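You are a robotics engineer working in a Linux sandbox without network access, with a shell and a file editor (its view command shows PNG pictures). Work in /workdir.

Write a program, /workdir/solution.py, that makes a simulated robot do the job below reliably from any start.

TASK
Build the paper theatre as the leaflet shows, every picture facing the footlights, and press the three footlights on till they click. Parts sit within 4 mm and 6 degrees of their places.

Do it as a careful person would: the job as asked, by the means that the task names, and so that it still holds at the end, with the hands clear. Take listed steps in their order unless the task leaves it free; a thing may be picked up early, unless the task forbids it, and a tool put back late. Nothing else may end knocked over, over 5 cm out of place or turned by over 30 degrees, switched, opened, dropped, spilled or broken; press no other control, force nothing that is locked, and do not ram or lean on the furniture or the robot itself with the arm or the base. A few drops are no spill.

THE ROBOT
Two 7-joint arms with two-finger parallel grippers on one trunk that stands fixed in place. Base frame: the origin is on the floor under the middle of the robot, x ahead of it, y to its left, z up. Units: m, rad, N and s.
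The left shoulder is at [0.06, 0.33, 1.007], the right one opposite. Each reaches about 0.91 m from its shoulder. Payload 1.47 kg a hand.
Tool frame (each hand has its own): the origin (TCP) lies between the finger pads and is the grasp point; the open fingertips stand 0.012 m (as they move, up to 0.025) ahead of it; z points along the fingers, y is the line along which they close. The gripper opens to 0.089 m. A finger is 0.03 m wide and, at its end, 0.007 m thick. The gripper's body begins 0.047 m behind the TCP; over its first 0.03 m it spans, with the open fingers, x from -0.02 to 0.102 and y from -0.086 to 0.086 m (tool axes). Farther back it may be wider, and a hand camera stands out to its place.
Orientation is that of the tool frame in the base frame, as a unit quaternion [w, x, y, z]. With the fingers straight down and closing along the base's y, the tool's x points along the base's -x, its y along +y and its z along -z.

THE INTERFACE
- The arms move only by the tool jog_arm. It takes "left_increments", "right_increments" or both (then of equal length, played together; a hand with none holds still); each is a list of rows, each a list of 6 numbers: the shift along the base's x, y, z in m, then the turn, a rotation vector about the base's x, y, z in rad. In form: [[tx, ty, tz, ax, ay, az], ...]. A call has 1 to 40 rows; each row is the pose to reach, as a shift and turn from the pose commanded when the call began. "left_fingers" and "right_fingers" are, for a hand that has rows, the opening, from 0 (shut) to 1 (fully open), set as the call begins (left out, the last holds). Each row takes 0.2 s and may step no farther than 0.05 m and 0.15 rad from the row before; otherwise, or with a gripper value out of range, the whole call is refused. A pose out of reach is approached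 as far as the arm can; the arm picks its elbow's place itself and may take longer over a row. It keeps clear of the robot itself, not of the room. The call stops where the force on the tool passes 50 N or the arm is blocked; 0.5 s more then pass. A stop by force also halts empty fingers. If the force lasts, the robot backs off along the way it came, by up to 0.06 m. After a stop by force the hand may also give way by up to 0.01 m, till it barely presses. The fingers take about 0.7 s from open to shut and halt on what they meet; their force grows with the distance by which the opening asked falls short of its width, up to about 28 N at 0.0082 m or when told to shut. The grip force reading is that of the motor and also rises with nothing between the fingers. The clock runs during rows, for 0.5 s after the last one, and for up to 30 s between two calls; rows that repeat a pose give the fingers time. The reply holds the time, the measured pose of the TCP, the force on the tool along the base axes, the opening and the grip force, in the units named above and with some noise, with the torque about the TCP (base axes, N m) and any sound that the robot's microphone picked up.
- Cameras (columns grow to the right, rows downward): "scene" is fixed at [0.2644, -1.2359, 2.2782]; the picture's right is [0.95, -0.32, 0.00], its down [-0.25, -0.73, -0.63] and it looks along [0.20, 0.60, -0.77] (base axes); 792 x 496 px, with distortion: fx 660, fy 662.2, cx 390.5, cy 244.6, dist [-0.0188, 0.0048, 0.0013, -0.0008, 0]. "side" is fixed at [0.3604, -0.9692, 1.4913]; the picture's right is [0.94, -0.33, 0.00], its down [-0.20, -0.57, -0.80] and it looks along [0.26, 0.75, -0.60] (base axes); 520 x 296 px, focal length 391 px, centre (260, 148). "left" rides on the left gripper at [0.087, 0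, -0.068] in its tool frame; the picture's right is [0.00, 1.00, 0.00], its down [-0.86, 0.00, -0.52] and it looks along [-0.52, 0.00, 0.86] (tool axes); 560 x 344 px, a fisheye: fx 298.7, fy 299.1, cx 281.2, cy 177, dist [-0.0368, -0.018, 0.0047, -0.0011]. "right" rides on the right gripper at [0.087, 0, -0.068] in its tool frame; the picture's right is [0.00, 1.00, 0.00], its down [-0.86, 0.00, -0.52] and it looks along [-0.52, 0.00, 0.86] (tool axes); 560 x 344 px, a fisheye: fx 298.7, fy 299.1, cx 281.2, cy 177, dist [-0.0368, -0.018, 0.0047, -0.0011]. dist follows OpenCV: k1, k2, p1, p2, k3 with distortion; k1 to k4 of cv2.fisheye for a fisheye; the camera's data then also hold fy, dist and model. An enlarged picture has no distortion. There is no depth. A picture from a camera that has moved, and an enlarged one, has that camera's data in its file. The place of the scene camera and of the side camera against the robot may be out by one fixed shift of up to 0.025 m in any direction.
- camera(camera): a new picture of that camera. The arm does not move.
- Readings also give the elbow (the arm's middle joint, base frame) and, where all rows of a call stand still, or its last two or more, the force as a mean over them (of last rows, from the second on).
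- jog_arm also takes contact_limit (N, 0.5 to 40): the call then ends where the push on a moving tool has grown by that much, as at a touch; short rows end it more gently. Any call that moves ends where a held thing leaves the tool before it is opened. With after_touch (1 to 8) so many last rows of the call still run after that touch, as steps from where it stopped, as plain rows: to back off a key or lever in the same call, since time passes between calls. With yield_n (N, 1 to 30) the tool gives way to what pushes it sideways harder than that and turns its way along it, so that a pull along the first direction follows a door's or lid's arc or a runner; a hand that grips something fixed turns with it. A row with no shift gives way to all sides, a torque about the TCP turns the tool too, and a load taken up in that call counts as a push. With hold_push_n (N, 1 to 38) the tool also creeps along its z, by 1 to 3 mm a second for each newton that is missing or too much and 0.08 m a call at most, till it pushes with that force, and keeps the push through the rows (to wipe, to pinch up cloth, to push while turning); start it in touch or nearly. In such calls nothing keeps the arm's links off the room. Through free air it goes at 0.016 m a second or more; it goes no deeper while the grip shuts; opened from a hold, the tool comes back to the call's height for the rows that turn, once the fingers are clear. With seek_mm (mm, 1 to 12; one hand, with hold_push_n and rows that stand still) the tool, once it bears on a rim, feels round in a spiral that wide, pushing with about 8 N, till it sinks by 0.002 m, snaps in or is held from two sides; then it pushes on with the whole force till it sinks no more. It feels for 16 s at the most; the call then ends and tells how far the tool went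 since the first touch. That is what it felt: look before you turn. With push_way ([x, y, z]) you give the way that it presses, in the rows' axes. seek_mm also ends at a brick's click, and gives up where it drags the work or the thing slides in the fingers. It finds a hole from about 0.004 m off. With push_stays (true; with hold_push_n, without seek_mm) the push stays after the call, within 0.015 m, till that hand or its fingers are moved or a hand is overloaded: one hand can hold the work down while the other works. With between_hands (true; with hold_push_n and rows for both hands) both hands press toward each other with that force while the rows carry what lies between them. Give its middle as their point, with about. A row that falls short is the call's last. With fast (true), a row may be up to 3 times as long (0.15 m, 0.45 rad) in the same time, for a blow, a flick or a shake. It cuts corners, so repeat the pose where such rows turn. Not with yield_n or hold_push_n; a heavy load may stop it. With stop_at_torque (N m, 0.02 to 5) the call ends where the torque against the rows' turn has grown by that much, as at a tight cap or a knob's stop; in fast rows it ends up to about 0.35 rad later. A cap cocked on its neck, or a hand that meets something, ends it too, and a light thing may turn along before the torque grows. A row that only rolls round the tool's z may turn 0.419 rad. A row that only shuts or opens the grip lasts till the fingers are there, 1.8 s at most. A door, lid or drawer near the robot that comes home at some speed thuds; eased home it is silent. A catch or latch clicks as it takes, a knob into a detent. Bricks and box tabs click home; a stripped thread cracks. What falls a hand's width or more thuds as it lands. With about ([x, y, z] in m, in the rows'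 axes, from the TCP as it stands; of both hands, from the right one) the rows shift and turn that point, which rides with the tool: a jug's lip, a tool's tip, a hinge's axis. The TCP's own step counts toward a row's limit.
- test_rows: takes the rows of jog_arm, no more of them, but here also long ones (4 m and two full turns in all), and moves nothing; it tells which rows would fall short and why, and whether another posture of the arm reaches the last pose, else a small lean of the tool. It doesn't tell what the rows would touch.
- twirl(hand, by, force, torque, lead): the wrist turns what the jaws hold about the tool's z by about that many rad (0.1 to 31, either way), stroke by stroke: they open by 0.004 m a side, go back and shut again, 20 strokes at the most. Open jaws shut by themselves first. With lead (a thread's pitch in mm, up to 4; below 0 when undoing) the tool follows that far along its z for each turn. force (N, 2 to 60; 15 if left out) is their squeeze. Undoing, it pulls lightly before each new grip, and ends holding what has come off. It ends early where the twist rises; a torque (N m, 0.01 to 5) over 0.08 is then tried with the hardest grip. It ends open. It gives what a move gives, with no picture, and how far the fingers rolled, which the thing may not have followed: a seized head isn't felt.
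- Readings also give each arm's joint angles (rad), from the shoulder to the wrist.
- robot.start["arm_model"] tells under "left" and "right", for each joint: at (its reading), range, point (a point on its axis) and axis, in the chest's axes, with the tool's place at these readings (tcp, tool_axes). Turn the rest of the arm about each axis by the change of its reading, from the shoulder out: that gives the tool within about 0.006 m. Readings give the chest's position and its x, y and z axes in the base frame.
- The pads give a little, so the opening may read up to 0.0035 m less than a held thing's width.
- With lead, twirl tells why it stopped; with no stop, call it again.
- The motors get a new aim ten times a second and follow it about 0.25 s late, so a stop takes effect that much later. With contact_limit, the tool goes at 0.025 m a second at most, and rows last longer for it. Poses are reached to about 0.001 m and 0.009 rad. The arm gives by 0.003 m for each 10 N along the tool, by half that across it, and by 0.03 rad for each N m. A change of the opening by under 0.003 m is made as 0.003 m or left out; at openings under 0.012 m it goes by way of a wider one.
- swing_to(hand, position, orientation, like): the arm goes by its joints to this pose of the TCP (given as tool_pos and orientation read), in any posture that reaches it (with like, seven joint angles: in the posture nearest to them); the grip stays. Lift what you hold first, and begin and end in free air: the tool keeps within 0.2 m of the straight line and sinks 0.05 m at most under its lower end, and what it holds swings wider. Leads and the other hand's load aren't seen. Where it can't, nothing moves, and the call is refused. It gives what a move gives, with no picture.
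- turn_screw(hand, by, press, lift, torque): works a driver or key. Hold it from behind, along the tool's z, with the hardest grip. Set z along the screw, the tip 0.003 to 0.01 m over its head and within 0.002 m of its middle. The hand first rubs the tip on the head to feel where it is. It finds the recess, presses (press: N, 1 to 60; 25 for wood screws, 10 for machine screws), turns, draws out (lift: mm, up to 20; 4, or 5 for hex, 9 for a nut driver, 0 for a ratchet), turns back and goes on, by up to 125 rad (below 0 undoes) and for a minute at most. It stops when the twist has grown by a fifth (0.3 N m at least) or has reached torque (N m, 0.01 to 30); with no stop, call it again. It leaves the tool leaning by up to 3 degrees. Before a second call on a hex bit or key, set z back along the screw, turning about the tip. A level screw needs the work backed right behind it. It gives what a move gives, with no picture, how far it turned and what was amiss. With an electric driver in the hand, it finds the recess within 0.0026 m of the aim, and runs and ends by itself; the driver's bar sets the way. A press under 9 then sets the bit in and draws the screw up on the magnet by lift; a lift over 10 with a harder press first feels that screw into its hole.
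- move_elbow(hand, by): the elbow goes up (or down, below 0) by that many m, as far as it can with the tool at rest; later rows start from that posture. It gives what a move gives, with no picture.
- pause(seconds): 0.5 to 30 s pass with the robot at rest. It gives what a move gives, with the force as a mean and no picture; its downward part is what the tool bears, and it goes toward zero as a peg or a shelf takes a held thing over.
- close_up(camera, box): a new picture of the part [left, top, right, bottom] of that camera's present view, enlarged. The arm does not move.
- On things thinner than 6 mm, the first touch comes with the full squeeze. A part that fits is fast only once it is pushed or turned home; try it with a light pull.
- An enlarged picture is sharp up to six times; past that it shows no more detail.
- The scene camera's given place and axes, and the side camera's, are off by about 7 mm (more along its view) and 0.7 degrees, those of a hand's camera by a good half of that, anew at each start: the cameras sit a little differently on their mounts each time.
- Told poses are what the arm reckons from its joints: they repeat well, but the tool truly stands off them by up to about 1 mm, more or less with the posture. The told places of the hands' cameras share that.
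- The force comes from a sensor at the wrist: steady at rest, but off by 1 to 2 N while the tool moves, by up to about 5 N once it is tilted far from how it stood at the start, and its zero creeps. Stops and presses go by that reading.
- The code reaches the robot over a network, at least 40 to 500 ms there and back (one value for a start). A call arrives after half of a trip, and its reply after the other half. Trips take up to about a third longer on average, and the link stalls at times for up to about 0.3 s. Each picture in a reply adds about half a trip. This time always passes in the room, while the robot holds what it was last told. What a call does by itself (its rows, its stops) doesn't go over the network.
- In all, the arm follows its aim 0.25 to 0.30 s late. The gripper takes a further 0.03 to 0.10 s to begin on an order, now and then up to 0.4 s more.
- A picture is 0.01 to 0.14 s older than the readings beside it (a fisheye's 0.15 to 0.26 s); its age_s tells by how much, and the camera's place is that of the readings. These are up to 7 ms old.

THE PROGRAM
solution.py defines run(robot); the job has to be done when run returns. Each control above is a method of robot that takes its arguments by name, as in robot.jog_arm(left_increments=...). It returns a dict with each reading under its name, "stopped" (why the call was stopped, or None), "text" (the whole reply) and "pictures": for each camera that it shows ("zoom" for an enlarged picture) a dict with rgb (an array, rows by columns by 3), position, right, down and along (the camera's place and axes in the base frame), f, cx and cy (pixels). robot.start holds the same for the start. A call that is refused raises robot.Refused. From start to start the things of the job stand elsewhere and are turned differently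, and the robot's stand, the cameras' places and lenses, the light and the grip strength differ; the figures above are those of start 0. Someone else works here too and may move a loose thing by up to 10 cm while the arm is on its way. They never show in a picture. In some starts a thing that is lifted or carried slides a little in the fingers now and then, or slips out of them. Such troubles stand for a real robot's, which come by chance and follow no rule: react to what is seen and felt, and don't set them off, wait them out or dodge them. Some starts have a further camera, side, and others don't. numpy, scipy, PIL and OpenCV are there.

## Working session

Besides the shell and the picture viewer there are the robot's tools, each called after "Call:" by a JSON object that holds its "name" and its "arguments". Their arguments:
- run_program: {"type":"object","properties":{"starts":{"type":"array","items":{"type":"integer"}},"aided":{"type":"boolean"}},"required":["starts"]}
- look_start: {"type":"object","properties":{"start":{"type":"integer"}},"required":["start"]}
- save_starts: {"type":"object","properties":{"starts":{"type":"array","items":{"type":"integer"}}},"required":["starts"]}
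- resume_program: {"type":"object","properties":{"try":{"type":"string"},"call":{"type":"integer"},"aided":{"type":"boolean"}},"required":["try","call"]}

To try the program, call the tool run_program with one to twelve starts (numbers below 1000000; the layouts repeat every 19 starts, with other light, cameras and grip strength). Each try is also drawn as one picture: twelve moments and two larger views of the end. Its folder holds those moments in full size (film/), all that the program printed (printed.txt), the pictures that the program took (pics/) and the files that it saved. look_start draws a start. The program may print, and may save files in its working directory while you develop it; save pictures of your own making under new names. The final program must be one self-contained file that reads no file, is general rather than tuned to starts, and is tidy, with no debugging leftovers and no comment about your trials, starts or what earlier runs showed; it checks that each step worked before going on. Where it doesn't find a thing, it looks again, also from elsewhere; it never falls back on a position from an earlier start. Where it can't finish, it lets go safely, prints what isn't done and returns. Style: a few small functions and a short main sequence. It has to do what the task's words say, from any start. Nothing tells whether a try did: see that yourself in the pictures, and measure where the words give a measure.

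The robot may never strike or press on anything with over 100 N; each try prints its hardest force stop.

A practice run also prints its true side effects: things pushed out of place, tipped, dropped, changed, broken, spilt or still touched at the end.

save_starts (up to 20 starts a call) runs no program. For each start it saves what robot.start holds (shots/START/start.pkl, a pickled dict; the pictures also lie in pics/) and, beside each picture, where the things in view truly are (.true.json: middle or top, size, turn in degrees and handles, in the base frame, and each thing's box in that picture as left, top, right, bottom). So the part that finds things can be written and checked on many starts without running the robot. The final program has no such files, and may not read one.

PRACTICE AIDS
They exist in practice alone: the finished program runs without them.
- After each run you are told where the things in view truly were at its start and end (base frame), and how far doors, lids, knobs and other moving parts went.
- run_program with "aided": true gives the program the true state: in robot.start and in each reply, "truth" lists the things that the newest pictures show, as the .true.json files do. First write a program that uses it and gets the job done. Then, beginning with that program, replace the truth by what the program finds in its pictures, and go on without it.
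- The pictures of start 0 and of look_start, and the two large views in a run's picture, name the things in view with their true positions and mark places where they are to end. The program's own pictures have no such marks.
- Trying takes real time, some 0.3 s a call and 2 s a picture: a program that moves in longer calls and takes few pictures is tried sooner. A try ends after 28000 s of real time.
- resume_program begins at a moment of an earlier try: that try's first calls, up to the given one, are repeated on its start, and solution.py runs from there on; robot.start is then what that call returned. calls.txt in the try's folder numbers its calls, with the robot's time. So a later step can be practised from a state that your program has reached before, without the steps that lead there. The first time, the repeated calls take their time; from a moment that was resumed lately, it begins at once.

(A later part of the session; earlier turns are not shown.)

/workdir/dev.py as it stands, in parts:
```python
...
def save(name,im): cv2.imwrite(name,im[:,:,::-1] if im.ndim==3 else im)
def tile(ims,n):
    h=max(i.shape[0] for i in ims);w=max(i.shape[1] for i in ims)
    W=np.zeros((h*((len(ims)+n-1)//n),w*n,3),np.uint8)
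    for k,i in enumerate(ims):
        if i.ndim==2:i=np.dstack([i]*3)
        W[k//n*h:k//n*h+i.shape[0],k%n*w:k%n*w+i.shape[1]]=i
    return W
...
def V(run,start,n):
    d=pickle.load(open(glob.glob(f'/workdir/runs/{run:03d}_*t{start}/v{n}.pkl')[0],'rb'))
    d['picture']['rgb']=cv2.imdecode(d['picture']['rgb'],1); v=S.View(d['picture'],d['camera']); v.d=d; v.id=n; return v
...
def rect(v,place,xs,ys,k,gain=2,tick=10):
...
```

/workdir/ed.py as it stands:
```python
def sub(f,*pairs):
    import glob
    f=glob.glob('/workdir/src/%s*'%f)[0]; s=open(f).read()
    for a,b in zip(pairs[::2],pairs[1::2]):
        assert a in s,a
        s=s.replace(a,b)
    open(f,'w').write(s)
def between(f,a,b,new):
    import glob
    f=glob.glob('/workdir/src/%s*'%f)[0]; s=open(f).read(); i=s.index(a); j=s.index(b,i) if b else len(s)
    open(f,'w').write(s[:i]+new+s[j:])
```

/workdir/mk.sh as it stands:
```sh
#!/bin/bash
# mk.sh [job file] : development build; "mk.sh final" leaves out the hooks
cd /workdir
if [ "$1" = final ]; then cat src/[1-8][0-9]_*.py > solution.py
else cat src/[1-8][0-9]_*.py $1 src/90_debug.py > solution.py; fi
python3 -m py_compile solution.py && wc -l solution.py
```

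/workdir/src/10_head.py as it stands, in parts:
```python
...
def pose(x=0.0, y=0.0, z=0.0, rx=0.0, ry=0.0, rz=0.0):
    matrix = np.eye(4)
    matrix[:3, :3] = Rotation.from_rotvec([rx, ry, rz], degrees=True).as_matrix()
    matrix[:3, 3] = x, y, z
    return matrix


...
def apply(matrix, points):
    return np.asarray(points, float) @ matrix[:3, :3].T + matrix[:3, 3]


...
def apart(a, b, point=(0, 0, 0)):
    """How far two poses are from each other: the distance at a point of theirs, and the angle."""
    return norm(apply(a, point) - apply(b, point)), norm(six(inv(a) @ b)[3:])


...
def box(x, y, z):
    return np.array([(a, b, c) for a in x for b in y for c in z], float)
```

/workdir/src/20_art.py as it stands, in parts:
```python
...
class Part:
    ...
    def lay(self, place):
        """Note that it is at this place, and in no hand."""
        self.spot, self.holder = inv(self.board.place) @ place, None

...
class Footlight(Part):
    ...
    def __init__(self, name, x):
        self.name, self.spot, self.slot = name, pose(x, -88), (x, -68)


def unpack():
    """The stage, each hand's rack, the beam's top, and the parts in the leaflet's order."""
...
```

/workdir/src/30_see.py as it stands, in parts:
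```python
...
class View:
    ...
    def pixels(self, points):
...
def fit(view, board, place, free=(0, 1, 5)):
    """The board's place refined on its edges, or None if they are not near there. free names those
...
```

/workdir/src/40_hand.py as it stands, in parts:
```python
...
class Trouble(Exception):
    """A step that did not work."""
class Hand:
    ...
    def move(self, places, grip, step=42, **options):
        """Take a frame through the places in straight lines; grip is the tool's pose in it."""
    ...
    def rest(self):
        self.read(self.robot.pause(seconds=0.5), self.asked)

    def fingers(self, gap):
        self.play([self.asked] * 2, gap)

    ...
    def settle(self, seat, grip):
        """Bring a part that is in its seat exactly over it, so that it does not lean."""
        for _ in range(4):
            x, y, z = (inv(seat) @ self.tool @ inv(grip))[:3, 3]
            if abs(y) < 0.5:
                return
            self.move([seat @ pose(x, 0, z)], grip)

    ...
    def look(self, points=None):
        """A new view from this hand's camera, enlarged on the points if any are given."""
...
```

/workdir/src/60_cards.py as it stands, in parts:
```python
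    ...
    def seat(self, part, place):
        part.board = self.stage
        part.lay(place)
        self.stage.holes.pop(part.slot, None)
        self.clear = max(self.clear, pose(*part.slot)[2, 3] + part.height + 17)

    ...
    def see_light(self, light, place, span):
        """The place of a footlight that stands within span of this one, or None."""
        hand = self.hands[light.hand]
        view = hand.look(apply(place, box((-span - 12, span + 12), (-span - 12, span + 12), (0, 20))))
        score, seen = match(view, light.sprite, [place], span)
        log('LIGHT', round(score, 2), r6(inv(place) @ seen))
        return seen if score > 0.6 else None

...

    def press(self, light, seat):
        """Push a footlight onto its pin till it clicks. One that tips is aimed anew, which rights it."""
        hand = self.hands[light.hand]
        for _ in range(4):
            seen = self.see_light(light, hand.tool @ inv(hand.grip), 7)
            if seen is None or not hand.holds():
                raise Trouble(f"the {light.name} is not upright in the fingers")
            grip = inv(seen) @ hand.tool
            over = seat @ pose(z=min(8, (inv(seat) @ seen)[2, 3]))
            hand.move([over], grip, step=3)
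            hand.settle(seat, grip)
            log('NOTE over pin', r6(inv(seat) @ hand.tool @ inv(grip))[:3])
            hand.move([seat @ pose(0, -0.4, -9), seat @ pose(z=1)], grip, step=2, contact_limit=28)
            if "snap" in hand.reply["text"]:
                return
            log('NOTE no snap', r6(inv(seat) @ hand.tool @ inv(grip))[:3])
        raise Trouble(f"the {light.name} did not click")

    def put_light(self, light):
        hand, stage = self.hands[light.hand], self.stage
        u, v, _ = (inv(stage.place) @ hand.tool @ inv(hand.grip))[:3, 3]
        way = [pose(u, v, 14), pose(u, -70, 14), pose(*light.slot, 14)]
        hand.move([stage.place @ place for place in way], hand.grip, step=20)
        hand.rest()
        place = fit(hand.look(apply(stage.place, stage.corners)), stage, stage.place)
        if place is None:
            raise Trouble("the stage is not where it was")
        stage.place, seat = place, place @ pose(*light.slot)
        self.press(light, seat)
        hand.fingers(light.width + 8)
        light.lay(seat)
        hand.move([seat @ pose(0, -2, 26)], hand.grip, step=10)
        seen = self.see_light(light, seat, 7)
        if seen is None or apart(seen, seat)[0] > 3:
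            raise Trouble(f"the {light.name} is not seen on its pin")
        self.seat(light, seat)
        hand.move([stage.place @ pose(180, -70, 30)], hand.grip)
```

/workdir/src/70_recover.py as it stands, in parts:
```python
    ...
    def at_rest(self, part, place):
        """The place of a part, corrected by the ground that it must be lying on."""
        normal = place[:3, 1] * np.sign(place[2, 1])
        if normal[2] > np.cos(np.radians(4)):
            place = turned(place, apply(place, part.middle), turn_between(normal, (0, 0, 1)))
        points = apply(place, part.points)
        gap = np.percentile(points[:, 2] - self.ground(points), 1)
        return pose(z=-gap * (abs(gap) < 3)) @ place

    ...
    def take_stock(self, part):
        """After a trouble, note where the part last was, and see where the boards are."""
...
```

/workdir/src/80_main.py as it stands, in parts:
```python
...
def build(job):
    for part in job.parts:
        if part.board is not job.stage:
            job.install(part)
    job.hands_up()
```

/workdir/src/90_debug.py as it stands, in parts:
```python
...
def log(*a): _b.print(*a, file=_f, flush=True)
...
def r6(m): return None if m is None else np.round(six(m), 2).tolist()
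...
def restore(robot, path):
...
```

```bash
cd /workdir; ls runs/037_start24 runs/037_start24/film | head -40; cat runs/037_start24/*.txt | grep -i -n "lamp\|footl" | head; python3 - <<E
from dev import *
ims=[V(29,24,90).picture['rgb'],V(37,24,1).picture['rgb'],V(37,24,4).picture['rgb']]
save('v/a.png',tile([cv2.resize(i,(400,400)) for i in ims],3))
E
```

```text
runs/037_start24:
calls.txt
film
film.png
log.txt
pics
printed.txt
solution.py
v1.pkl
v2.pkl
v3.pkl
v4.pkl

runs/037_start24/film:
00_0s.png
01_25s.png
02_67s.png
03_95s.png
04_140s.png
05_185s.png
06_265s.png
07_328s.png
08_450s.png
09_559s.png
10_725s.png
11_781s.png
437:NOTE left footlight [0.39, 1.54, -0.68, 0.47, 0.12, -0.02]
480:<run_path>.Trouble: the left footlight did not click
482:PRINT <run_path>.Trouble: the left footlight did not click
484:<run_path>.Trouble: the left footlight did not click
```

View /workdir/v/a.png

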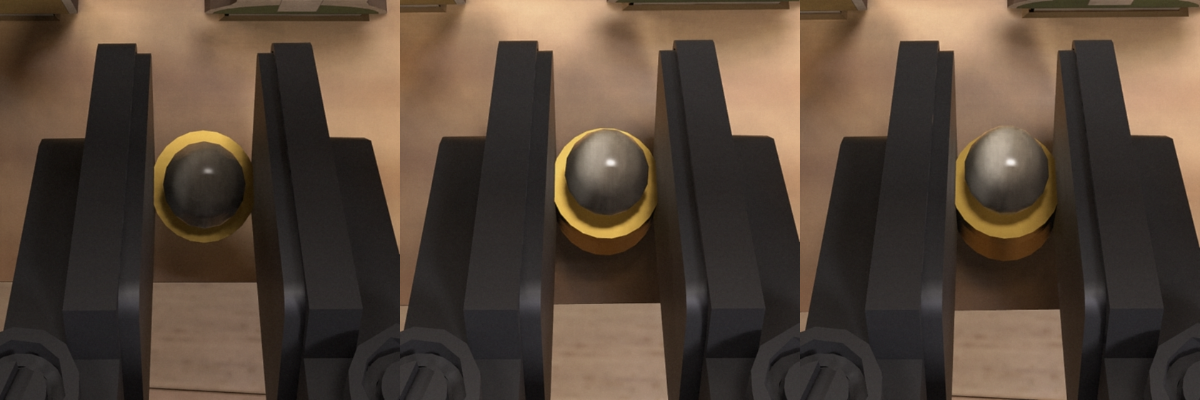

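```bash
cd /workdir; python3 - <<'E'
from ed import *
between('60','    def press(self',None,'''    def press(self, light, seat):
        """Push a footlight onto its pin; False if it does not click."""
        hand = self.hands[light.hand]
        seen = self.see_light(light, hand.tool @ inv(hand.grip), 7)
        if seen is None:
            return False
        grip = inv(seen) @ hand.tool
        hand.move([seat @ pose(z=8)], grip, step=3)
        hand.settle(seat, grip)
        log('OVER', r6(inv(seat) @ hand.tool @ inv(grip))[:3])
        hand.move([seat @ pose(0, -0.4, -9), seat @ pose(z=1)], grip, step=2, contact_limit=28)
        log('PUSHED', r6(inv(seat) @ hand.tool @ inv(grip))[:3], "snap" in hand.reply["text"])
        return "snap" in hand.reply["text"]

    def leave_light(self, light, place):
        hand = self.hands[light.hand]
        hand.fingers(light.width + 8)
        light.lay(place)
        hand.move([place @ pose(0, -2, 26)], hand.grip, step=10)

    def take_back(self, light):
        """Stand a footlight on its rack again, which rights one that has tipped in the fingers."""
        hand, home = self.hands[light.hand], light.board.place @ light.home
        way = [self.stage.place @ pose(u, -70, 14) for u in (light.slot[0], 150)]
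        hand.move([*way, home @ pose(z=24), home @ pose(z=8)], hand.grip, step=20)
        hand.move([home], hand.grip, step=3, contact_limit=3)
        self.leave_light(light, home)

    def put_light(self, light):
        hand, stage = self.hands[light.hand], self.stage
        u, v, _ = (inv(stage.place) @ hand.tool @ inv(hand.grip))[:3, 3]
        z = 14 if u > light.slot[0] else 26  # over bare pins, or over footlights that are on
        way = [pose(u, v, z), pose(u, -70, z), pose(*light.slot, z), pose(*light.slot, 14)]
        hand.move([stage.place @ place for place in way], hand.grip, step=20)
        hand.rest()
        place = fit(hand.look(apply(stage.place, stage.corners)), stage, stage.place)
        if place is None:
            raise Trouble("the stage is not where it was")
        stage.place, seat = place, place @ pose(*light.slot)
        if not self.press(light, seat):
            self.take_back(light)
            raise Trouble(f"the {light.name} did not click")
        self.leave_light(light, seat)
        seen = self.see_light(light, seat, 7)
        if seen is None or apart(seen, seat)[0] > 3:
            raise Trouble(f"the {light.name} is not seen on its pin")
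        self.seat(light, seat)
        hand.move([stage.place @ pose(180, -70, 30)], hand.grip)
''')
sub('20','''        self.name, self.spot, self.slot = name, pose(x, -88), (x, -68)''','''        self.name, self.slot = name, (x, -68)
        self.spot = self.home = pose(x, -88)''')
sub('70','np.cos(np.radians(4))','np.cos(np.radians(6.5))')
E
cat > e.py <<'E'
FROM=5
def run(robot):
    job=restore(robot,'029_start24/ck405'); hand=job.hands['right']; light=[p for p in job.parts if p.board is not job.stage][0]
    hand.grip=light.grip; stage=job.stage; light.holder=hand
    stage.place=pose(*STAGE)
    job.take_back(light)
    job.take_stock(light)
    build(job)
STAGE=(585.06,-91.24,770.1,0,0,-87.62)
E
./mk.sh e.py
```

```text
1553 solution.py
```

Call:
{"name": "resume_program", "arguments": {"try": "029_start24", "call": 419}}

```text
start 24: the program ran to its end; ended at 1160 s after 172 calls; force stops 2, the hardest at 56 N; side effects: theatre crest is still touched; theatre beam is still touched; picture: runs/038_start24/film.png
truly, at the start (base frame, m): theatre stage middle [0.652, -0.066, 0.758], turned -6.0 degrees; night sky backdrop middle [0.768, 0.185, 0.814], turned -90.0 degrees; pine cut-out middle [0.71, 0.26, 0.81], turned -90.0 degrees; pine cut-out middle [0.77, -0.445, 0.81], turned -90.0 degrees; cottage cut-out middle [0.645, -0.295, 0.782], turned -90.0 degrees; left oak cut-out middle [0.772, -0.377, 0.809], turned -90.0 degrees; right oak cut-out middle [0.708, 0.113, 0.809], turned -90.0 degrees; deer cut-out middle [0.645, 0.186, 0.785], turned -90.0 degrees; fern cut-out middle [0.645, 0.26, 0.77], turned -90.0 degrees; fern cut-out middle [0.645, -0.435, 0.77], turned -90.0 degrees; fox cut-out middle [0.645,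 0.11, 0.774], turned -90.0 degrees; toadstool cut-out middle [0.645, -0.365, 0.769], turned -90.0 degrees; hare cut-out middle [0.59, 0.26, 0.773], turned -90.0 degrees; left curtain pillar middle [0.708, 0.183, 0.819], turned -90.0 degrees; right curtain pillar middle [0.772, -0.292, 0.819], turned -90.0 degrees; star crest middle [0.59, 0.155, 0.768], turned -90.0 degrees
truly, at the end (base frame, m): theatre stage middle [0.59, -0.134, 0.758], turned -74.0 degrees; night sky backdrop middle [0.655, -0.115, 0.825], turned -74.0 degrees; pine cut-out middle [0.614, -0.066, 0.821], turned -74.0 degrees; pine cut-out middle [0.646, -0.181, 0.821], turned -74.0 degrees; cottage cut-out middle [0.628, -0.118, 0.793], turned -74.0 degrees; left oak cut-out middle [0.586, -0.063, 0.82], turned -74.0 degrees; right oak cut-out middle [0.621, -0.198, 0.82], turned -74.0 degrees; deer cut-out middle [0.612, -0.154, 0.796], turned -74.0 degrees; fern cut-out middle [0.563, -0.079, 0.781], turned -74.0 degrees; fern cut-out middle [0.596, -0.195, 0.781], turned -74.0 degrees; fox cut-out middle [0.576, -0.124, 0.785], turned -74.0 degrees; toadstool cut-out middle [0.545, -0.108, 0.78], turned -74.0 degrees; hare cut-out middle [0.563, -0.174, 0.784], turned -74.0 degrees; left curtain pillar middle [0.529, -0.061, 0.83], turned -74.0 degrees; right curtain pillar middle [0.576, -0.228, 0.83], turned -74.0 degrees; star crest middle [0.526, -0.155, 0.92], turned -69.0 degrees
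Trouble with the left footlight: the left footlight did not click
Trouble with the left footlight: the left footlight did not click
Trouble with the left footlight: the left footlight did not click
Trouble with the left footlight: the left footlight did not click
Trouble with the left footlight: stopped in row 4 (right hand): the force on the tool passed its limit at 56 N (the readings are from after the stop); the commanded pose is now the measured one
Trouble with the left footlight: stopped in row 4 (right hand): the force on the tool passed its limit at 50 N (the readings are from after the stop); the commanded pose is now the measured one
<run_path>.Trouble: the left footlight could not be put in
```

```bash
cd /workdir; cat runs/038_start24/log.txt | sed 's/ q \[.*\]//' | grep -v "match v\|view " | cut -c1-190 | head -64
```

```text
  #406 t760.7 r take_back n30 at [571.6, -308.9, 795.9] e [-1.0, 1.3, 0.5, -0.1, 0.2, 0.0] F [0.0, 1.2, -1.1] gap 14.9 24.7 
  #407 t762.3 r take_back n5 at [571.8, -309.5, 787.2] e [-0.8, 0.7, -0.2, -0.1, 0.2, 0.0] F [0.2, 1.4, -1.4] gap 14.9 24.8 
  #408 t763.6 r fingers/leave_light/take_back n2 at [571.8, -309.5, 787.3] e [-0.6, 0.5, -0.0, -0.0, 0.1, 0.0] F [0.1, 1.6, -0.9] gap 22.8 0.0 
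  #409 t765.3 r leave_light/take_back n5 at [569.4, -309.5, 813.2] e [-1.2, 0.7, -0.2, -0.1, 0.3, 0.0] F [0.3, 1.2, -1.4] gap 22.8 0.0 
  #410 t769.3 r hands_up/take_stock n17 at [569.1, -309.4, 1101.5] e [-0.3, 0.1, 0.4, -0.1, 0.1, -0.1] F [0.3, 1.5, -1.1] gap 22.8 0.1 
  #413 t776.4 r aim/guesses/find/take_stock n9 at [557.6, -312.6, 1053.7] e [0.1, 0.3, 0.2, -0.3, -0.1, 0.2] F [0.2, 0.3, -0.6] gap 88.8 0.0 
  #415 t781.0 r aim/find/take_stock n17 at [667.0, -405.1, 1006.7] e [-0.2, -0.3, 0.4, 0.1, 0.1, 0.0] F [-0.4, 1.0, -0.9] gap 88.8 0.0 
   fit v2 pale rack from [670.2, -365.51, 759.46, 0.0, 0.0, -90.0] moved [0.3, -0.51, 0.0, 0.0, 0.0, -0.27]
  #417 t785.3 r aim/guesses/find/take_stock n17 at [472.3, -38.8, 1064.8] e [-0.0, -0.1, 0.7, -0.0, -0.1, 0.0] F [-0.1, 0.4, -0.3] gap 88.8 0.1 
  #419 t789.9 r aim/find/take_stock n17 at [584.8, -128.0, 1017.2] e [0.1, -0.5, 0.3, 0.1, 0.1, 0.0] F [-0.1, 1.2, -0.6] gap 88.8 0.1 
   fit v4 stage from [581.85, -91.36, 770.1, 0.0, 0.0, -88.0] moved [-0.57, 8.17, 0.0, 0.0, 0.0, 0.6]
===== left footlight 421
  #424 t800.8 r pick_light n33 at [572.6, -310.5, 989.4] e [0.4, -0.1, 0.3, 0.0, 0.3, -0.4] F [0.3, 1.1, -1.2] gap 88.8 0.0 
  #425 t802.6 r pick_light n5 at [572.1, -310.8, 831.8] e [-0.1, -0.4, -0.6, 0.0, -0.1, -0.4] F [-0.1, 1.3, -1.3] gap 60.1 0.1 
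LIGHT 0.94 [0.3, -4.2, 0.0, 0.0, 0.0, -0.0]
  #427 t804.2 r fingers/grasp/pick_light n2 at [572.2, -310.8, 831.9] e [0.0, -0.3, -0.3, -0.1, -0.1, -0.2] F [0.2, 1.4, -0.8] gap 34.0 0.1 
  #428 t805.3 r grasp/pick_light n2 at [568.0, -311.3, 817.4] e [0.0, -0.7, -0.0, 0.1, -0.1, 0.2] F [0.2, 1.3, -1.2] gap 34.0 0.0 
  #429 t807.4 r grasp/pick_light n2 at [568.2, -311.0, 787.0] e [0.2, -0.4, -0.4, -0.1, -0.1, 0.1] F [0.4, 1.4, -0.9] gap 34.0 0.0 
GRIP left footlight [0.37, 0.28, -0.4, 0.1, -0.05, 0.11]
  #430 t808.6 r fingers/shut/grasp/pick_light n2 at [568.2, -311.0, 787.1] e [0.2, -0.3, -0.2, -0.1, -0.1, 0.2] F [0.1, 1.1, -0.9] gap 14.9 25.7 
  #431 t814.7 r put_light n27 at [510.0, -38.8, 812.1] e [-0.1, 0.6, 0.4, 0.1, 0.0, -0.3] F [0.2, 1.4, -1.3] gap 14.9 24.6 
   fit v6 stage from [589.99, -90.51, 770.1, 0.0, 0.0, -87.4] moved [-0.2, -5.71, 0.0, 0.0, 0.0, -0.05]
LIGHT 0.88 [0.9, -0.0, 0.0, -0.0, -0.0, -0.0]
  #435 t817.9 r press/put_light n5 at [504.5, -39.1, 805.5] e [0.2, -0.6, -0.2, 0.1, 0.0, -0.2] F [0.5, 1.3, -1.0] gap 14.9 24.6 
OVER [0.54, 0.13, 7.76]
  #436 t823.7 r press/put_light n26 at [506.0, -39.7, 798.9] e [1.7, -1.2, 0.2, 0.0, -0.3, -0.3] F [4.1, 0.5, -1.3] gap 14.5 24.6 
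PUSHED [1.27, 1.72, 1.2] False
  #437 t830.4 r take_back/put_light n30 at [572.0, -309.6, 795.2] e [-0.4, 1.1, 0.1, -0.1, 0.2, 0.2] F [0.0, 1.5, -0.9] gap 14.5 24.8 
  #438 t832.0 r take_back/put_light n5 at [571.9, -310.3, 787.3] e [-0.5, 0.4, 0.2, -0.1, 0.2, 0.2] F [0.0, 1.3, -1.3] gap 14.5 25.5 
  #439 t833.3 r fingers/leave_light/take_back/put_light n2 at [571.9, -310.3, 787.2] e [-0.4, 0.3, 0.0, -0.0, 0.1, 0.3] F [-0.2, 1.4, -0.9] gap 23.8 0.0 
  #440 t835.1 r leave_light/take_back/put_light n5 at [570.5, -310.5, 813.3] e [0.1, 0.2, 0.2, -0.1, 0.2, -0.2] F [0.3, 1.3, -1.3] gap 23.8 0.1 
PRINT Trouble with the left footlight: the left footlight did not click
  #441 t839.2 r hands_up/take_stock n17 at [570.3, -310.8, 1100.7] e [-0.2, -0.3, -0.4, 0.1, -0.0, -0.1] F [0.0, 1.1, -1.0] gap 23.8 0.1 
  #444 t846.0 r aim/guesses/find/take_stock n9 at [557.7, -312.2, 1052.3] e [0.7, 1.0, -1.2, -0.3, 0.2, 0.0] F [0.2, 0.4, -0.7] gap 88.4 0.0 
  #446 t850.7 r aim/find/take_stock n17 at [667.4, -404.3, 1005.3] e [0.7, 0.8, -1.0, -0.1, 0.4, 0.2] F [0.0, 1.0, -0.8] gap 88.4 0.0 
   fit v9 pale rack from [669.69, -365.81, 759.46, 0.0, 0.0, -90.0] moved [-0.43, 0.84, 0.0, 0.0, 0.0, -0.2]
  #448 t855.1 r aim/guesses/find/take_stock n17 at [471.4, -37.2, 1064.4] e [-0.2, 0.8, 0.3, -0.2, -0.1, -0.1] F [0.0, 0.1, -0.4] gap 88.4 0.1 
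  #450 t859.7 r aim/find/take_stock n17 at [587.5, -126.8, 1016.3] e [0.5, -0.2, -0.6, 0.0, 0.1, -0.2] F [-0.6, 0.6, -0.7] gap 88.4 0.2 
   fit v11 stage from [581.06, -90.48, 770.1, 0.0, 0.0, -88.0] moved [0.28, 3.39, 0.0, 0.0, 0.0, 0.65]
  #455 t872.2 r pick_light n33 at [573.3, -310.1, 988.4] e [0.4, -0.1, -0.7, -0.1, 0.0, -0.2] F [0.2, 1.2, -1.0] gap 88.4 0.2 
  #456 t874.0 r pick_light n5 at [572.8, -309.5, 832.1] e [-0.1, 0.5, -0.3, -0.0, 0.0, -0.1] F [0.2, 1.1, -0.9] gap 59.7 0.0 
LIGHT 0.94 [0.9, -3.9, 0.0, 0.0, 0.0, 0.0]
  #458 t875.4 r fingers/grasp/pick_light n2 at [572.8, -309.5, 832.2] e [-0.1, 0.4, -0.1, -0.1, 0.0, -0.1] F [-0.1, 0.8, -0.7] gap 33.7 0.1 
  #459 t876.5 r grasp/pick_light n2 at [569.2, -311.3, 817.7] e [0.2, -0.4, 0.3, -0.1, 0.0, -0.2] F [0.0, 1.2, -0.7] gap 33.7 0.1 
  #460 t878.5 r grasp/pick_light n2 at [569.1, -311.7, 787.7] e [0.1, -0.8, 0.3, -0.1, 0.0, -0.1] F [-0.2, 1.2, -1.1] gap 33.7 0.1 
GRIP left footlight [0.84, 0.03, 0.28, -0.05, -0.11, -0.11]
  #461 t880.0 r fingers/shut/grasp/pick_light n2 at [569.0, -311.7, 787.8] e [-0.1, -0.5, 0.3, -0.1, 0.0, -0.1] F [0.2, 1.1, -0.7] gap 14.5 25.0 
  #462 t886.0 r put_light n27 at [503.7, -39.7, 812.4] e [-0.5, 0.4, -0.0, 0.0, -0.1, 0.2] F [0.3, 1.0, -1.3] gap 14.5 24.7 
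   fit v13 stage from [584.46, -90.64, 770.1, 0.0, 0.0, -87.35] moved [0.14, -0.67, 0.0, 0.0, 0.0, -0.04]
LIGHT 0.85 [1.5, -0.3, 0.0, -0.0, 0.0, 0.0]
  #466 t889.2 r press/put_light n5 at [503.6, -38.4, 806.8] e [-0.2, 0.3, 0.4, 0.0, -0.1, 0.3] F [-0.2, 1.3, -1.2] gap 14.5 24.9 
OVER [-0.33, -0.14, 8.38]
  #467 t895.1 r press/put_light n26 at [505.6, -39.5, 799.2] e [1.8, -0.8, -0.2, -0.1, -0.2, -0.0] F [2.6, -0.1, -1.5] gap 14.9 24.8 
PUSHED [0.96, 1.8, 0.78] False
  #468 t901.8 r take_back/put_light n30 at [572.3, -311.0, 796.0] e [-0.6, -0.2, 0.2, 0.3, 0.3, 0.2] F [0.2, 1.3, -1.3] gap 14.9 24.8 
  #469 t903.4 r take_back/put_light n5 at [573.0, -310.4, 788.0] e [0.1, 0.4, 0.2, -0.2, 0.2, 0.1] F [0.1, 1.2, -1.1] gap 14.9 24.7 
  #470 t904.7 r fingers/leave_light/take_back/put_light n2 at [573.0, -310.5, 787.9] e [0.1, 0.2, 0.0, -0.1, 0.1, -0.1] F [0.0, 1.2, -1.0] gap 23.8 0.0 
  #471 t906.4 r leave_light/take_back/put_light n5 at [570.5, -310.9, 813.6] e [-0.4, -0.1, -0.2, -0.2, 0.2, 0.1] F [0.1, 1.1, -1.0] gap 23.8 0.0 
PRINT Trouble with the left footlight: the left footlight did not click
  #472 t910.4 r hands_up/take_stock n17 at [570.6, -310.4, 1101.0] e [0.1, 0.5, -0.1, 0.3, -0.3, -0.1] F [0.0, 1.4, -1.0] gap 23.8 0.1 
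  #475 t917.3 r aim/guesses/find/take_stock n9 at [557.5, -313.2, 1053.5] e [-0.3, -0.4, 0.0, -0.3, -0.1, 0.0] F [-0.3, 0.3, -0.4] gap 88.8 0.1 
  #477 t922.0 r aim/find/take_stock n17 at [667.2, -405.0, 1006.6] e [-0.3, -0.3, 0.3, -0.1, 0.3, -0.0] F [-0.2, 0.4, -0.4] gap 88.8 0.0 
   fit v16 pale rack from [670.53, -365.38, 759.46, 0.0, 0.0, -90.0] moved [0.16, -0.35, 0.0, 0.0, 0.0, -0.23]
  #479 t926.4 r aim/guesses/find/take_stock n17 at [470.6, -38.0, 1064.4] e [-0.5, 0.2, 0.3, 0.2, -0.2, 0.0] F [-0.1, 0.0, -0.3] gap 88.8 0.1 
```

```bash
cd /workdir; cat runs/038_start24/log.txt | sed 's/ q \[.*\]//' | grep "stage from\|OVER\|PUSHED\|PRINT\|passed" | cut -c1-170 | tail -24; python3 - <<E
from dev import *
from sol import *
stage,racks,beam,parts=unpack()
P=pose(584.5,-90.7,770.1,0,0,-87.4)
ims=[]
for n in (4,13):
    v=V(38,24,n); im=cv2.resize(v.picture['rgb'],None,fx=1.2,fy=1.2)
    for p in v.pixels(apply(P,np.vstack([stage.outline[:,:3],[(x,-68,z) for x in (-55,0,55) for z in (0,6)]]))): cv2.circle(im,tuple(np.int32((p+.5)*1.2)),1,(0,255,255),-1)
    ims.append(im)
save('v/a.png',tile(ims,2))
E
```

```text
PUSHED [1.27, 1.72, 1.2] False
PRINT Trouble with the left footlight: the left footlight did not click
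   fit v11 stage from [581.06, -90.48, 770.1, 0.0, 0.0, -88.0] moved [0.28, 3.39, 0.0, 0.0, 0.0, 0.65]
   fit v13 stage from [584.46, -90.64, 770.1, 0.0, 0.0, -87.35] moved [0.14, -0.67, 0.0, 0.0, 0.0, -0.04]
OVER [-0.33, -0.14, 8.38]
PUSHED [0.96, 1.8, 0.78] False
PRINT Trouble with the left footlight: the left footlight did not click
   fit v18 stage from [580.58, -90.72, 770.1, 0.0, 0.0, -88.0] moved [-0.16, 4.39, 0.0, 0.0, 0.0, 0.64]
   fit v20 stage from [584.96, -90.41, 770.1, 0.0, 0.0, -87.36] moved [-0.39, -1.16, 0.0, 0.0, 0.0, -0.08]
OVER [0.47, -0.12, 8.28]
PUSHED [1.5, 1.81, 0.44] False
PRINT Trouble with the left footlight: the left footlight did not click
   fit v25 stage from [580.56, -89.98, 770.1, 0.0, 0.0, -88.0] moved [0.63, 4.05, 0.0, 0.0, 0.0, 0.67]
   fit v27 stage from [584.63, -90.46, 770.1, 0.0, 0.0, -87.33] moved [-0.17, -1.02, 0.0, 0.0, 0.0, -0.03]
OVER [0.18, 0.13, 8.2]
PUSHED [1.01, 0.5, -0.83] False
PRINT Trouble with the left footlight: the left footlight did not click
   fit v32 stage from [587.29, -135.55, 770.1, 0.0, 0.0, -74.0] moved [-0.03, 9.46, 0.0, 0.0, 0.0, -0.72]
     TEXT stopped in row 4 (right hand): the force on the tool passed its limit at 56 N (the readings are from after the stop); the commanded pose is now the measured one
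PRINT Trouble with the left footlight: stopped in row 4 (right hand): the force on the tool passed its limit at 56 N (the readings are from after the stop); the commanded
   fit v38 stage from [587.68, -134.76, 770.1, 0.0, 0.0, -76.0] moved [0.43, 7.17, 0.0, 0.0, 0.0, 1.62]
     TEXT stopped in row 4 (right hand): the force on the tool passed its limit at 50 N (the readings are from after the stop); the commanded pose is now the measured one
PRINT Trouble with the left footlight: stopped in row 4 (right hand): the force on the tool passed its limit at 50 N (the readings are from after the stop); the commanded
PRINT <run_path>.Trouble: the left footlight could not be put in
```

View /workdir/v/a.png

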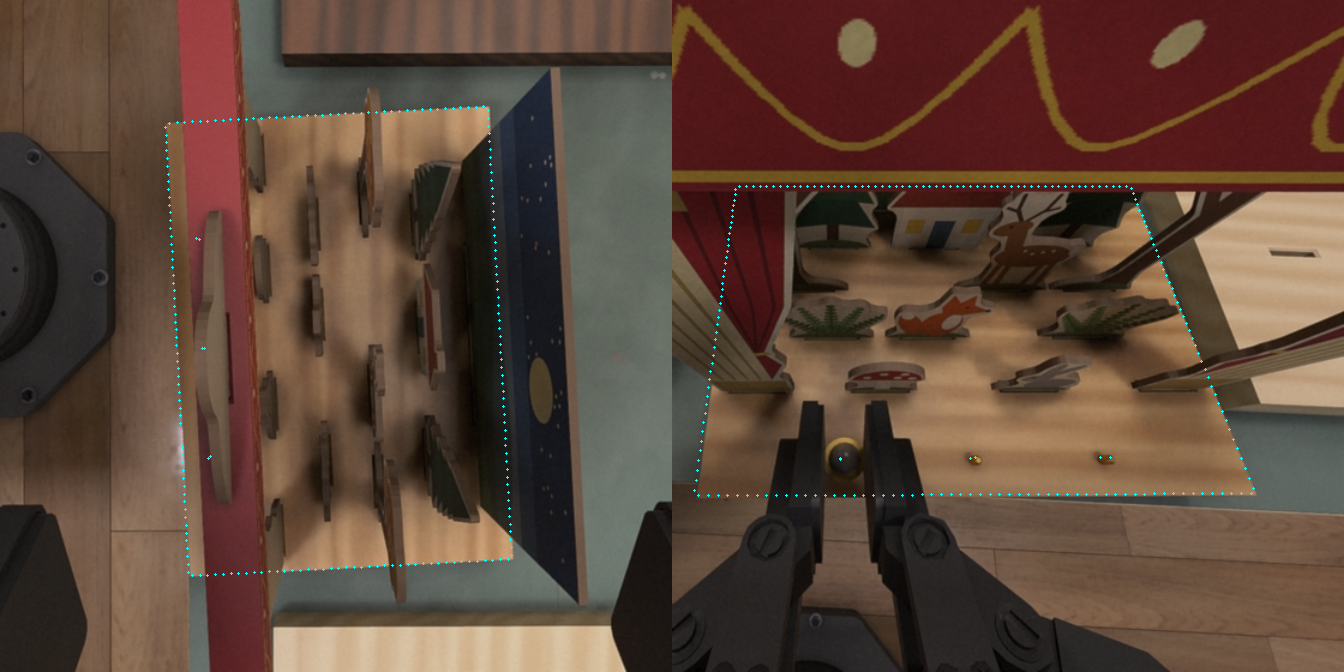

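```bash
cd /workdir; cat runs/038_start24/log.txt | sed 's/ q \[.*\]//' | grep -v "match v\|view " | awk '/OVER \[0.18/,0' | cut -c1-220 | head -12; grep -h -B1 "snap" runs/02[79]_*/log.txt | grep -v "^--" | sed 's/ q \[.*\]//; s/.* at \[[^]]*\]//' | paste - - | cut -c1-130 | sed 's/TEXT.*//' | awk '{print $2,$3,$4,$9,$10,$11}' | tr -d '[],' | paste - - - 
```

```text
OVER [0.18, 0.13, 8.2]
  #529 t1034.2 r press/put_light n26 at [503.3, -39.4, 797.2] e [0.5, -1.0, -1.8, -0.0, -0.0, -0.1] F [2.2, -0.1, -5.0] gap 14.9 24.8 
PUSHED [1.01, 0.5, -0.83] False
  #530 t1040.9 r take_back/put_light n30 at [571.8, -311.2, 795.6] e [-0.3, -0.2, 0.2, 0.1, -0.3, 0.2] F [0.1, 1.2, -1.3] gap 14.9 24.8 
  #531 t1042.5 r take_back/put_light n5 at [571.9, -310.9, 788.1] e [-0.2, 0.1, 0.7, 0.1, -0.3, 0.2] F [-0.1, 1.0, -1.0] gap 14.9 25.4 
  #532 t1043.8 r fingers/leave_light/take_back/put_light n2 at [571.9, -310.9, 788.3] e [-0.1, 0.1, 0.7, -0.1, 0.3, 0.1] F [-0.1, 1.3, -1.1] gap 23.8 0.1 
  #533 t1045.5 r leave_light/take_back/put_light n5 at [569.8, -311.0, 813.8] e [-0.3, 0.0, 0.4, -0.1, 0.3, 0.1] F [0.0, 1.0, -1.0] gap 23.8 0.0 
PRINT Trouble with the left footlight: the left footlight did not click
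  #534 t1049.6 r hands_up/take_stock n17 at [570.1, -310.8, 1101.1] e [0.3, 0.2, 0.0, 0.1, 0.0, -0.3] F [0.1, 1.0, -1.4] gap 23.8 0.2 
  #537 t1056.7 r aim/guesses/find/take_stock n9 at [557.4, -312.7, 1052.7] e [0.4, 0.4, -0.8, 0.2, -0.0, 0.2] F [-0.3, 0.1, -0.6] gap 88.8 0.1 
  #539 t1061.3 r aim/find/take_stock n17 at [675.3, -422.7, 1005.5] e [0.7, -0.2, -0.8, 0.0, 0.2, 0.0] F [-0.4, 0.7, -0.6] gap 88.8 0.0 
   fit v30 pale rack from [680.55, -382.79, 759.46, 0.0, 0.0, -86.0] moved [0.2, -0.44, 0.0, 0.0, 0.0, -1.12]
0.3 0.1 -1.3 0.7 -0.2 -0.8	0.7 -0.0 -0.9 -1.8 -0.3 -2.0	0.4 0.0 -0.9 -1.6 -0.3 1.2
0.2 -0.3 -0.4 2.2 -0.2 0.2	0.2 -0.0 -0.9 -0.2 0.0 0.0	0.4 -0.2 -0.4 0.0 -0.3 0.0
0.8 -0.2 -0.5 -0.1 0.5 0.9	0.1 -0.2 -0.5 -0.7 0.6 -1.9	0.4 -0.0 -0.0 0.0 0.5 0.4
0.5 -0.2 -0.8 0.7 0.3 0.7	0.3 -0.2 -1.0 3.5 0.1 -2.1	0.4 0.2 -1.3 0.2 2.6 -2.8
0.4 -0.1 -0.7 -0.3 0.5 -0.9	-0.0 0.4 -0.2 1.1 0.0 -2.1	0.1 0.2 -0.2 3.2 -0.1 0.2
-0.1 -0.6 -0.2 1.2 -2.6 0.7	0.5 -0.2 -0.4 -0.4 -1.5 1.5	0.1 -0.4 -0.3 0.0 -1.3 1.6
0.5 0.8 -0.4 -0.1 -0.8 1.6	0.3 -0.0 -0.6 -0.9 -1.6 -1.3	0.2 -0.2 -0.5 -1.0 -1.2 -1.6
0.1 -0.1 -0.5 -1.4 -1.8 -1.8		
```

```bash
cd /workdir; cat > e.py <<'E'
FROM=5
def run(robot):
    job=restore(robot,'029_start24/ck405'); hand=job.hands['right']; light=[p for p in job.parts if p.board is not job.stage][0]
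    hand.grip=light.grip; stage=job.stage; light.holder=hand
    stage.place=pose(*STAGE)
    for u in (-55,0,55):
        seat=stage.place@pose(u,-68)
        hand.move([seat@pose(0,-14,12)],hand.grip,step=10); hand.rest()
        hand.look(apply(seat,box((-18,18),(-30,12),(0,25))))
STAGE=(585.06,-91.24,770.1,0,0,-87.62)
E
./mk.sh e.py
```

```text
1554 solution.py
```

Call:
{"name": "resume_program", "arguments": {"try": "029_start24", "call": 416}}

```text
start 24: the program ran to its end; ended at 759 s after 9 calls; force stops 0; side effects: theatre light is still touched; picture: runs/039_start24/film.png
truly, at the start (base frame, m): theatre stage middle [0.652, -0.066, 0.758], turned -6.0 degrees; night sky backdrop middle [0.768, 0.185, 0.814], turned -90.0 degrees; pine cut-out middle [0.71, 0.26, 0.81], turned -90.0 degrees; pine cut-out middle [0.77, -0.445, 0.81], turned -90.0 degrees; cottage cut-out middle [0.645, -0.295, 0.782], turned -90.0 degrees; left oak cut-out middle [0.772, -0.377, 0.809], turned -90.0 degrees; right oak cut-out middle [0.708, 0.113, 0.809], turned -90.0 degrees; deer cut-out middle [0.645, 0.186, 0.785], turned -90.0 degrees; fern cut-out middle [0.645, 0.26, 0.77], turned -90.0 degrees; fern cut-out middle [0.645, -0.435, 0.77], turned -90.0 degrees; fox cut-out middle [0.645, 0.11, 0.774], turned -90.0 degrees; toadstool cut-out middle [0.645, -0.365, 0.769], turned -90.0 degrees; hare cut-out middle [0.59, 0.26, 0.773], turned -90.0 degrees; left curtain pillar middle [0.708, 0.183, 0.819], turned -90.0 degrees; right curtain pillar middle [0.772, -0.292, 0.819], turned -90.0 degrees; star crest middle [0.59, 0.155, 0.768], turned -90.0 degrees
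truly, at the end (base frame, m): theatre stage middle [0.585, -0.091, 0.758], turned -87.0 degrees; night sky backdrop middle [0.656, -0.087, 0.825], turned -87.0 degrees; pine cut-out middle [0.625, -0.029, 0.821], turned -87.0 degrees; pine cut-out middle [0.63, -0.149, 0.821], turned -87.0 degrees; cottage cut-out middle [0.627, -0.084, 0.793], turned -87.0 degrees; left oak cut-out middle [0.598, -0.02, 0.82], turned -87.0 degrees; right oak cut-out middle [0.605, -0.16, 0.82], turned -87.0 degrees; deer cut-out middle [0.602, -0.115, 0.796], turned -87.0 degrees; fern cut-out middle [0.573, -0.031, 0.781], turned -87.0 degrees; fern cut-out middle [0.578, -0.151, 0.781], turned -88.0 degrees; fox cut-out middle [0.575, -0.077, 0.785], turned -88.0 degrees; toadstool cut-out middle [0.548, -0.055, 0.78], turned -87.0 degrees; hare cut-out middle [0.551, -0.123, 0.784], turned -87.0 degrees; left curtain pillar middle [0.545, -0.006, 0.83], turned -87.0 degrees; right curtain pillar middle [0.554, -0.179, 0.83], turned -87.0 degrees; star crest middle [0.549, -0.092, 0.923], turned -88.0 degrees
```

```bash
cd /workdir; python3 - <<E
from dev import *
from sol import *
P=pose(585.06,-91.24,770.1,0,0,-87.62)
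ims=[];ims2=[]
for n,u in zip((1,2,3),(-55,0,55)):
    v=V(39,24,n); im=v.picture['rgb'].copy()
    for p in v.pixels(apply(P,[(u,-68,z) for z in (0,6)])): cv2.circle(im,tuple(np.int32((p+.5))),1,(0,255,255),-1)
    ims.append(cv2.resize(im,(400,400)))
    r=rect(v,P@pose(u,-68,6),(-5,5),(-5,5),40,gain=1.3,tick=1); cv2.circle(r,(200,200),76,(0,255,255),1); ims2.append(r)
save('v/a.png',tile(ims+ims2,3))
E
```

```text
(no output)
```

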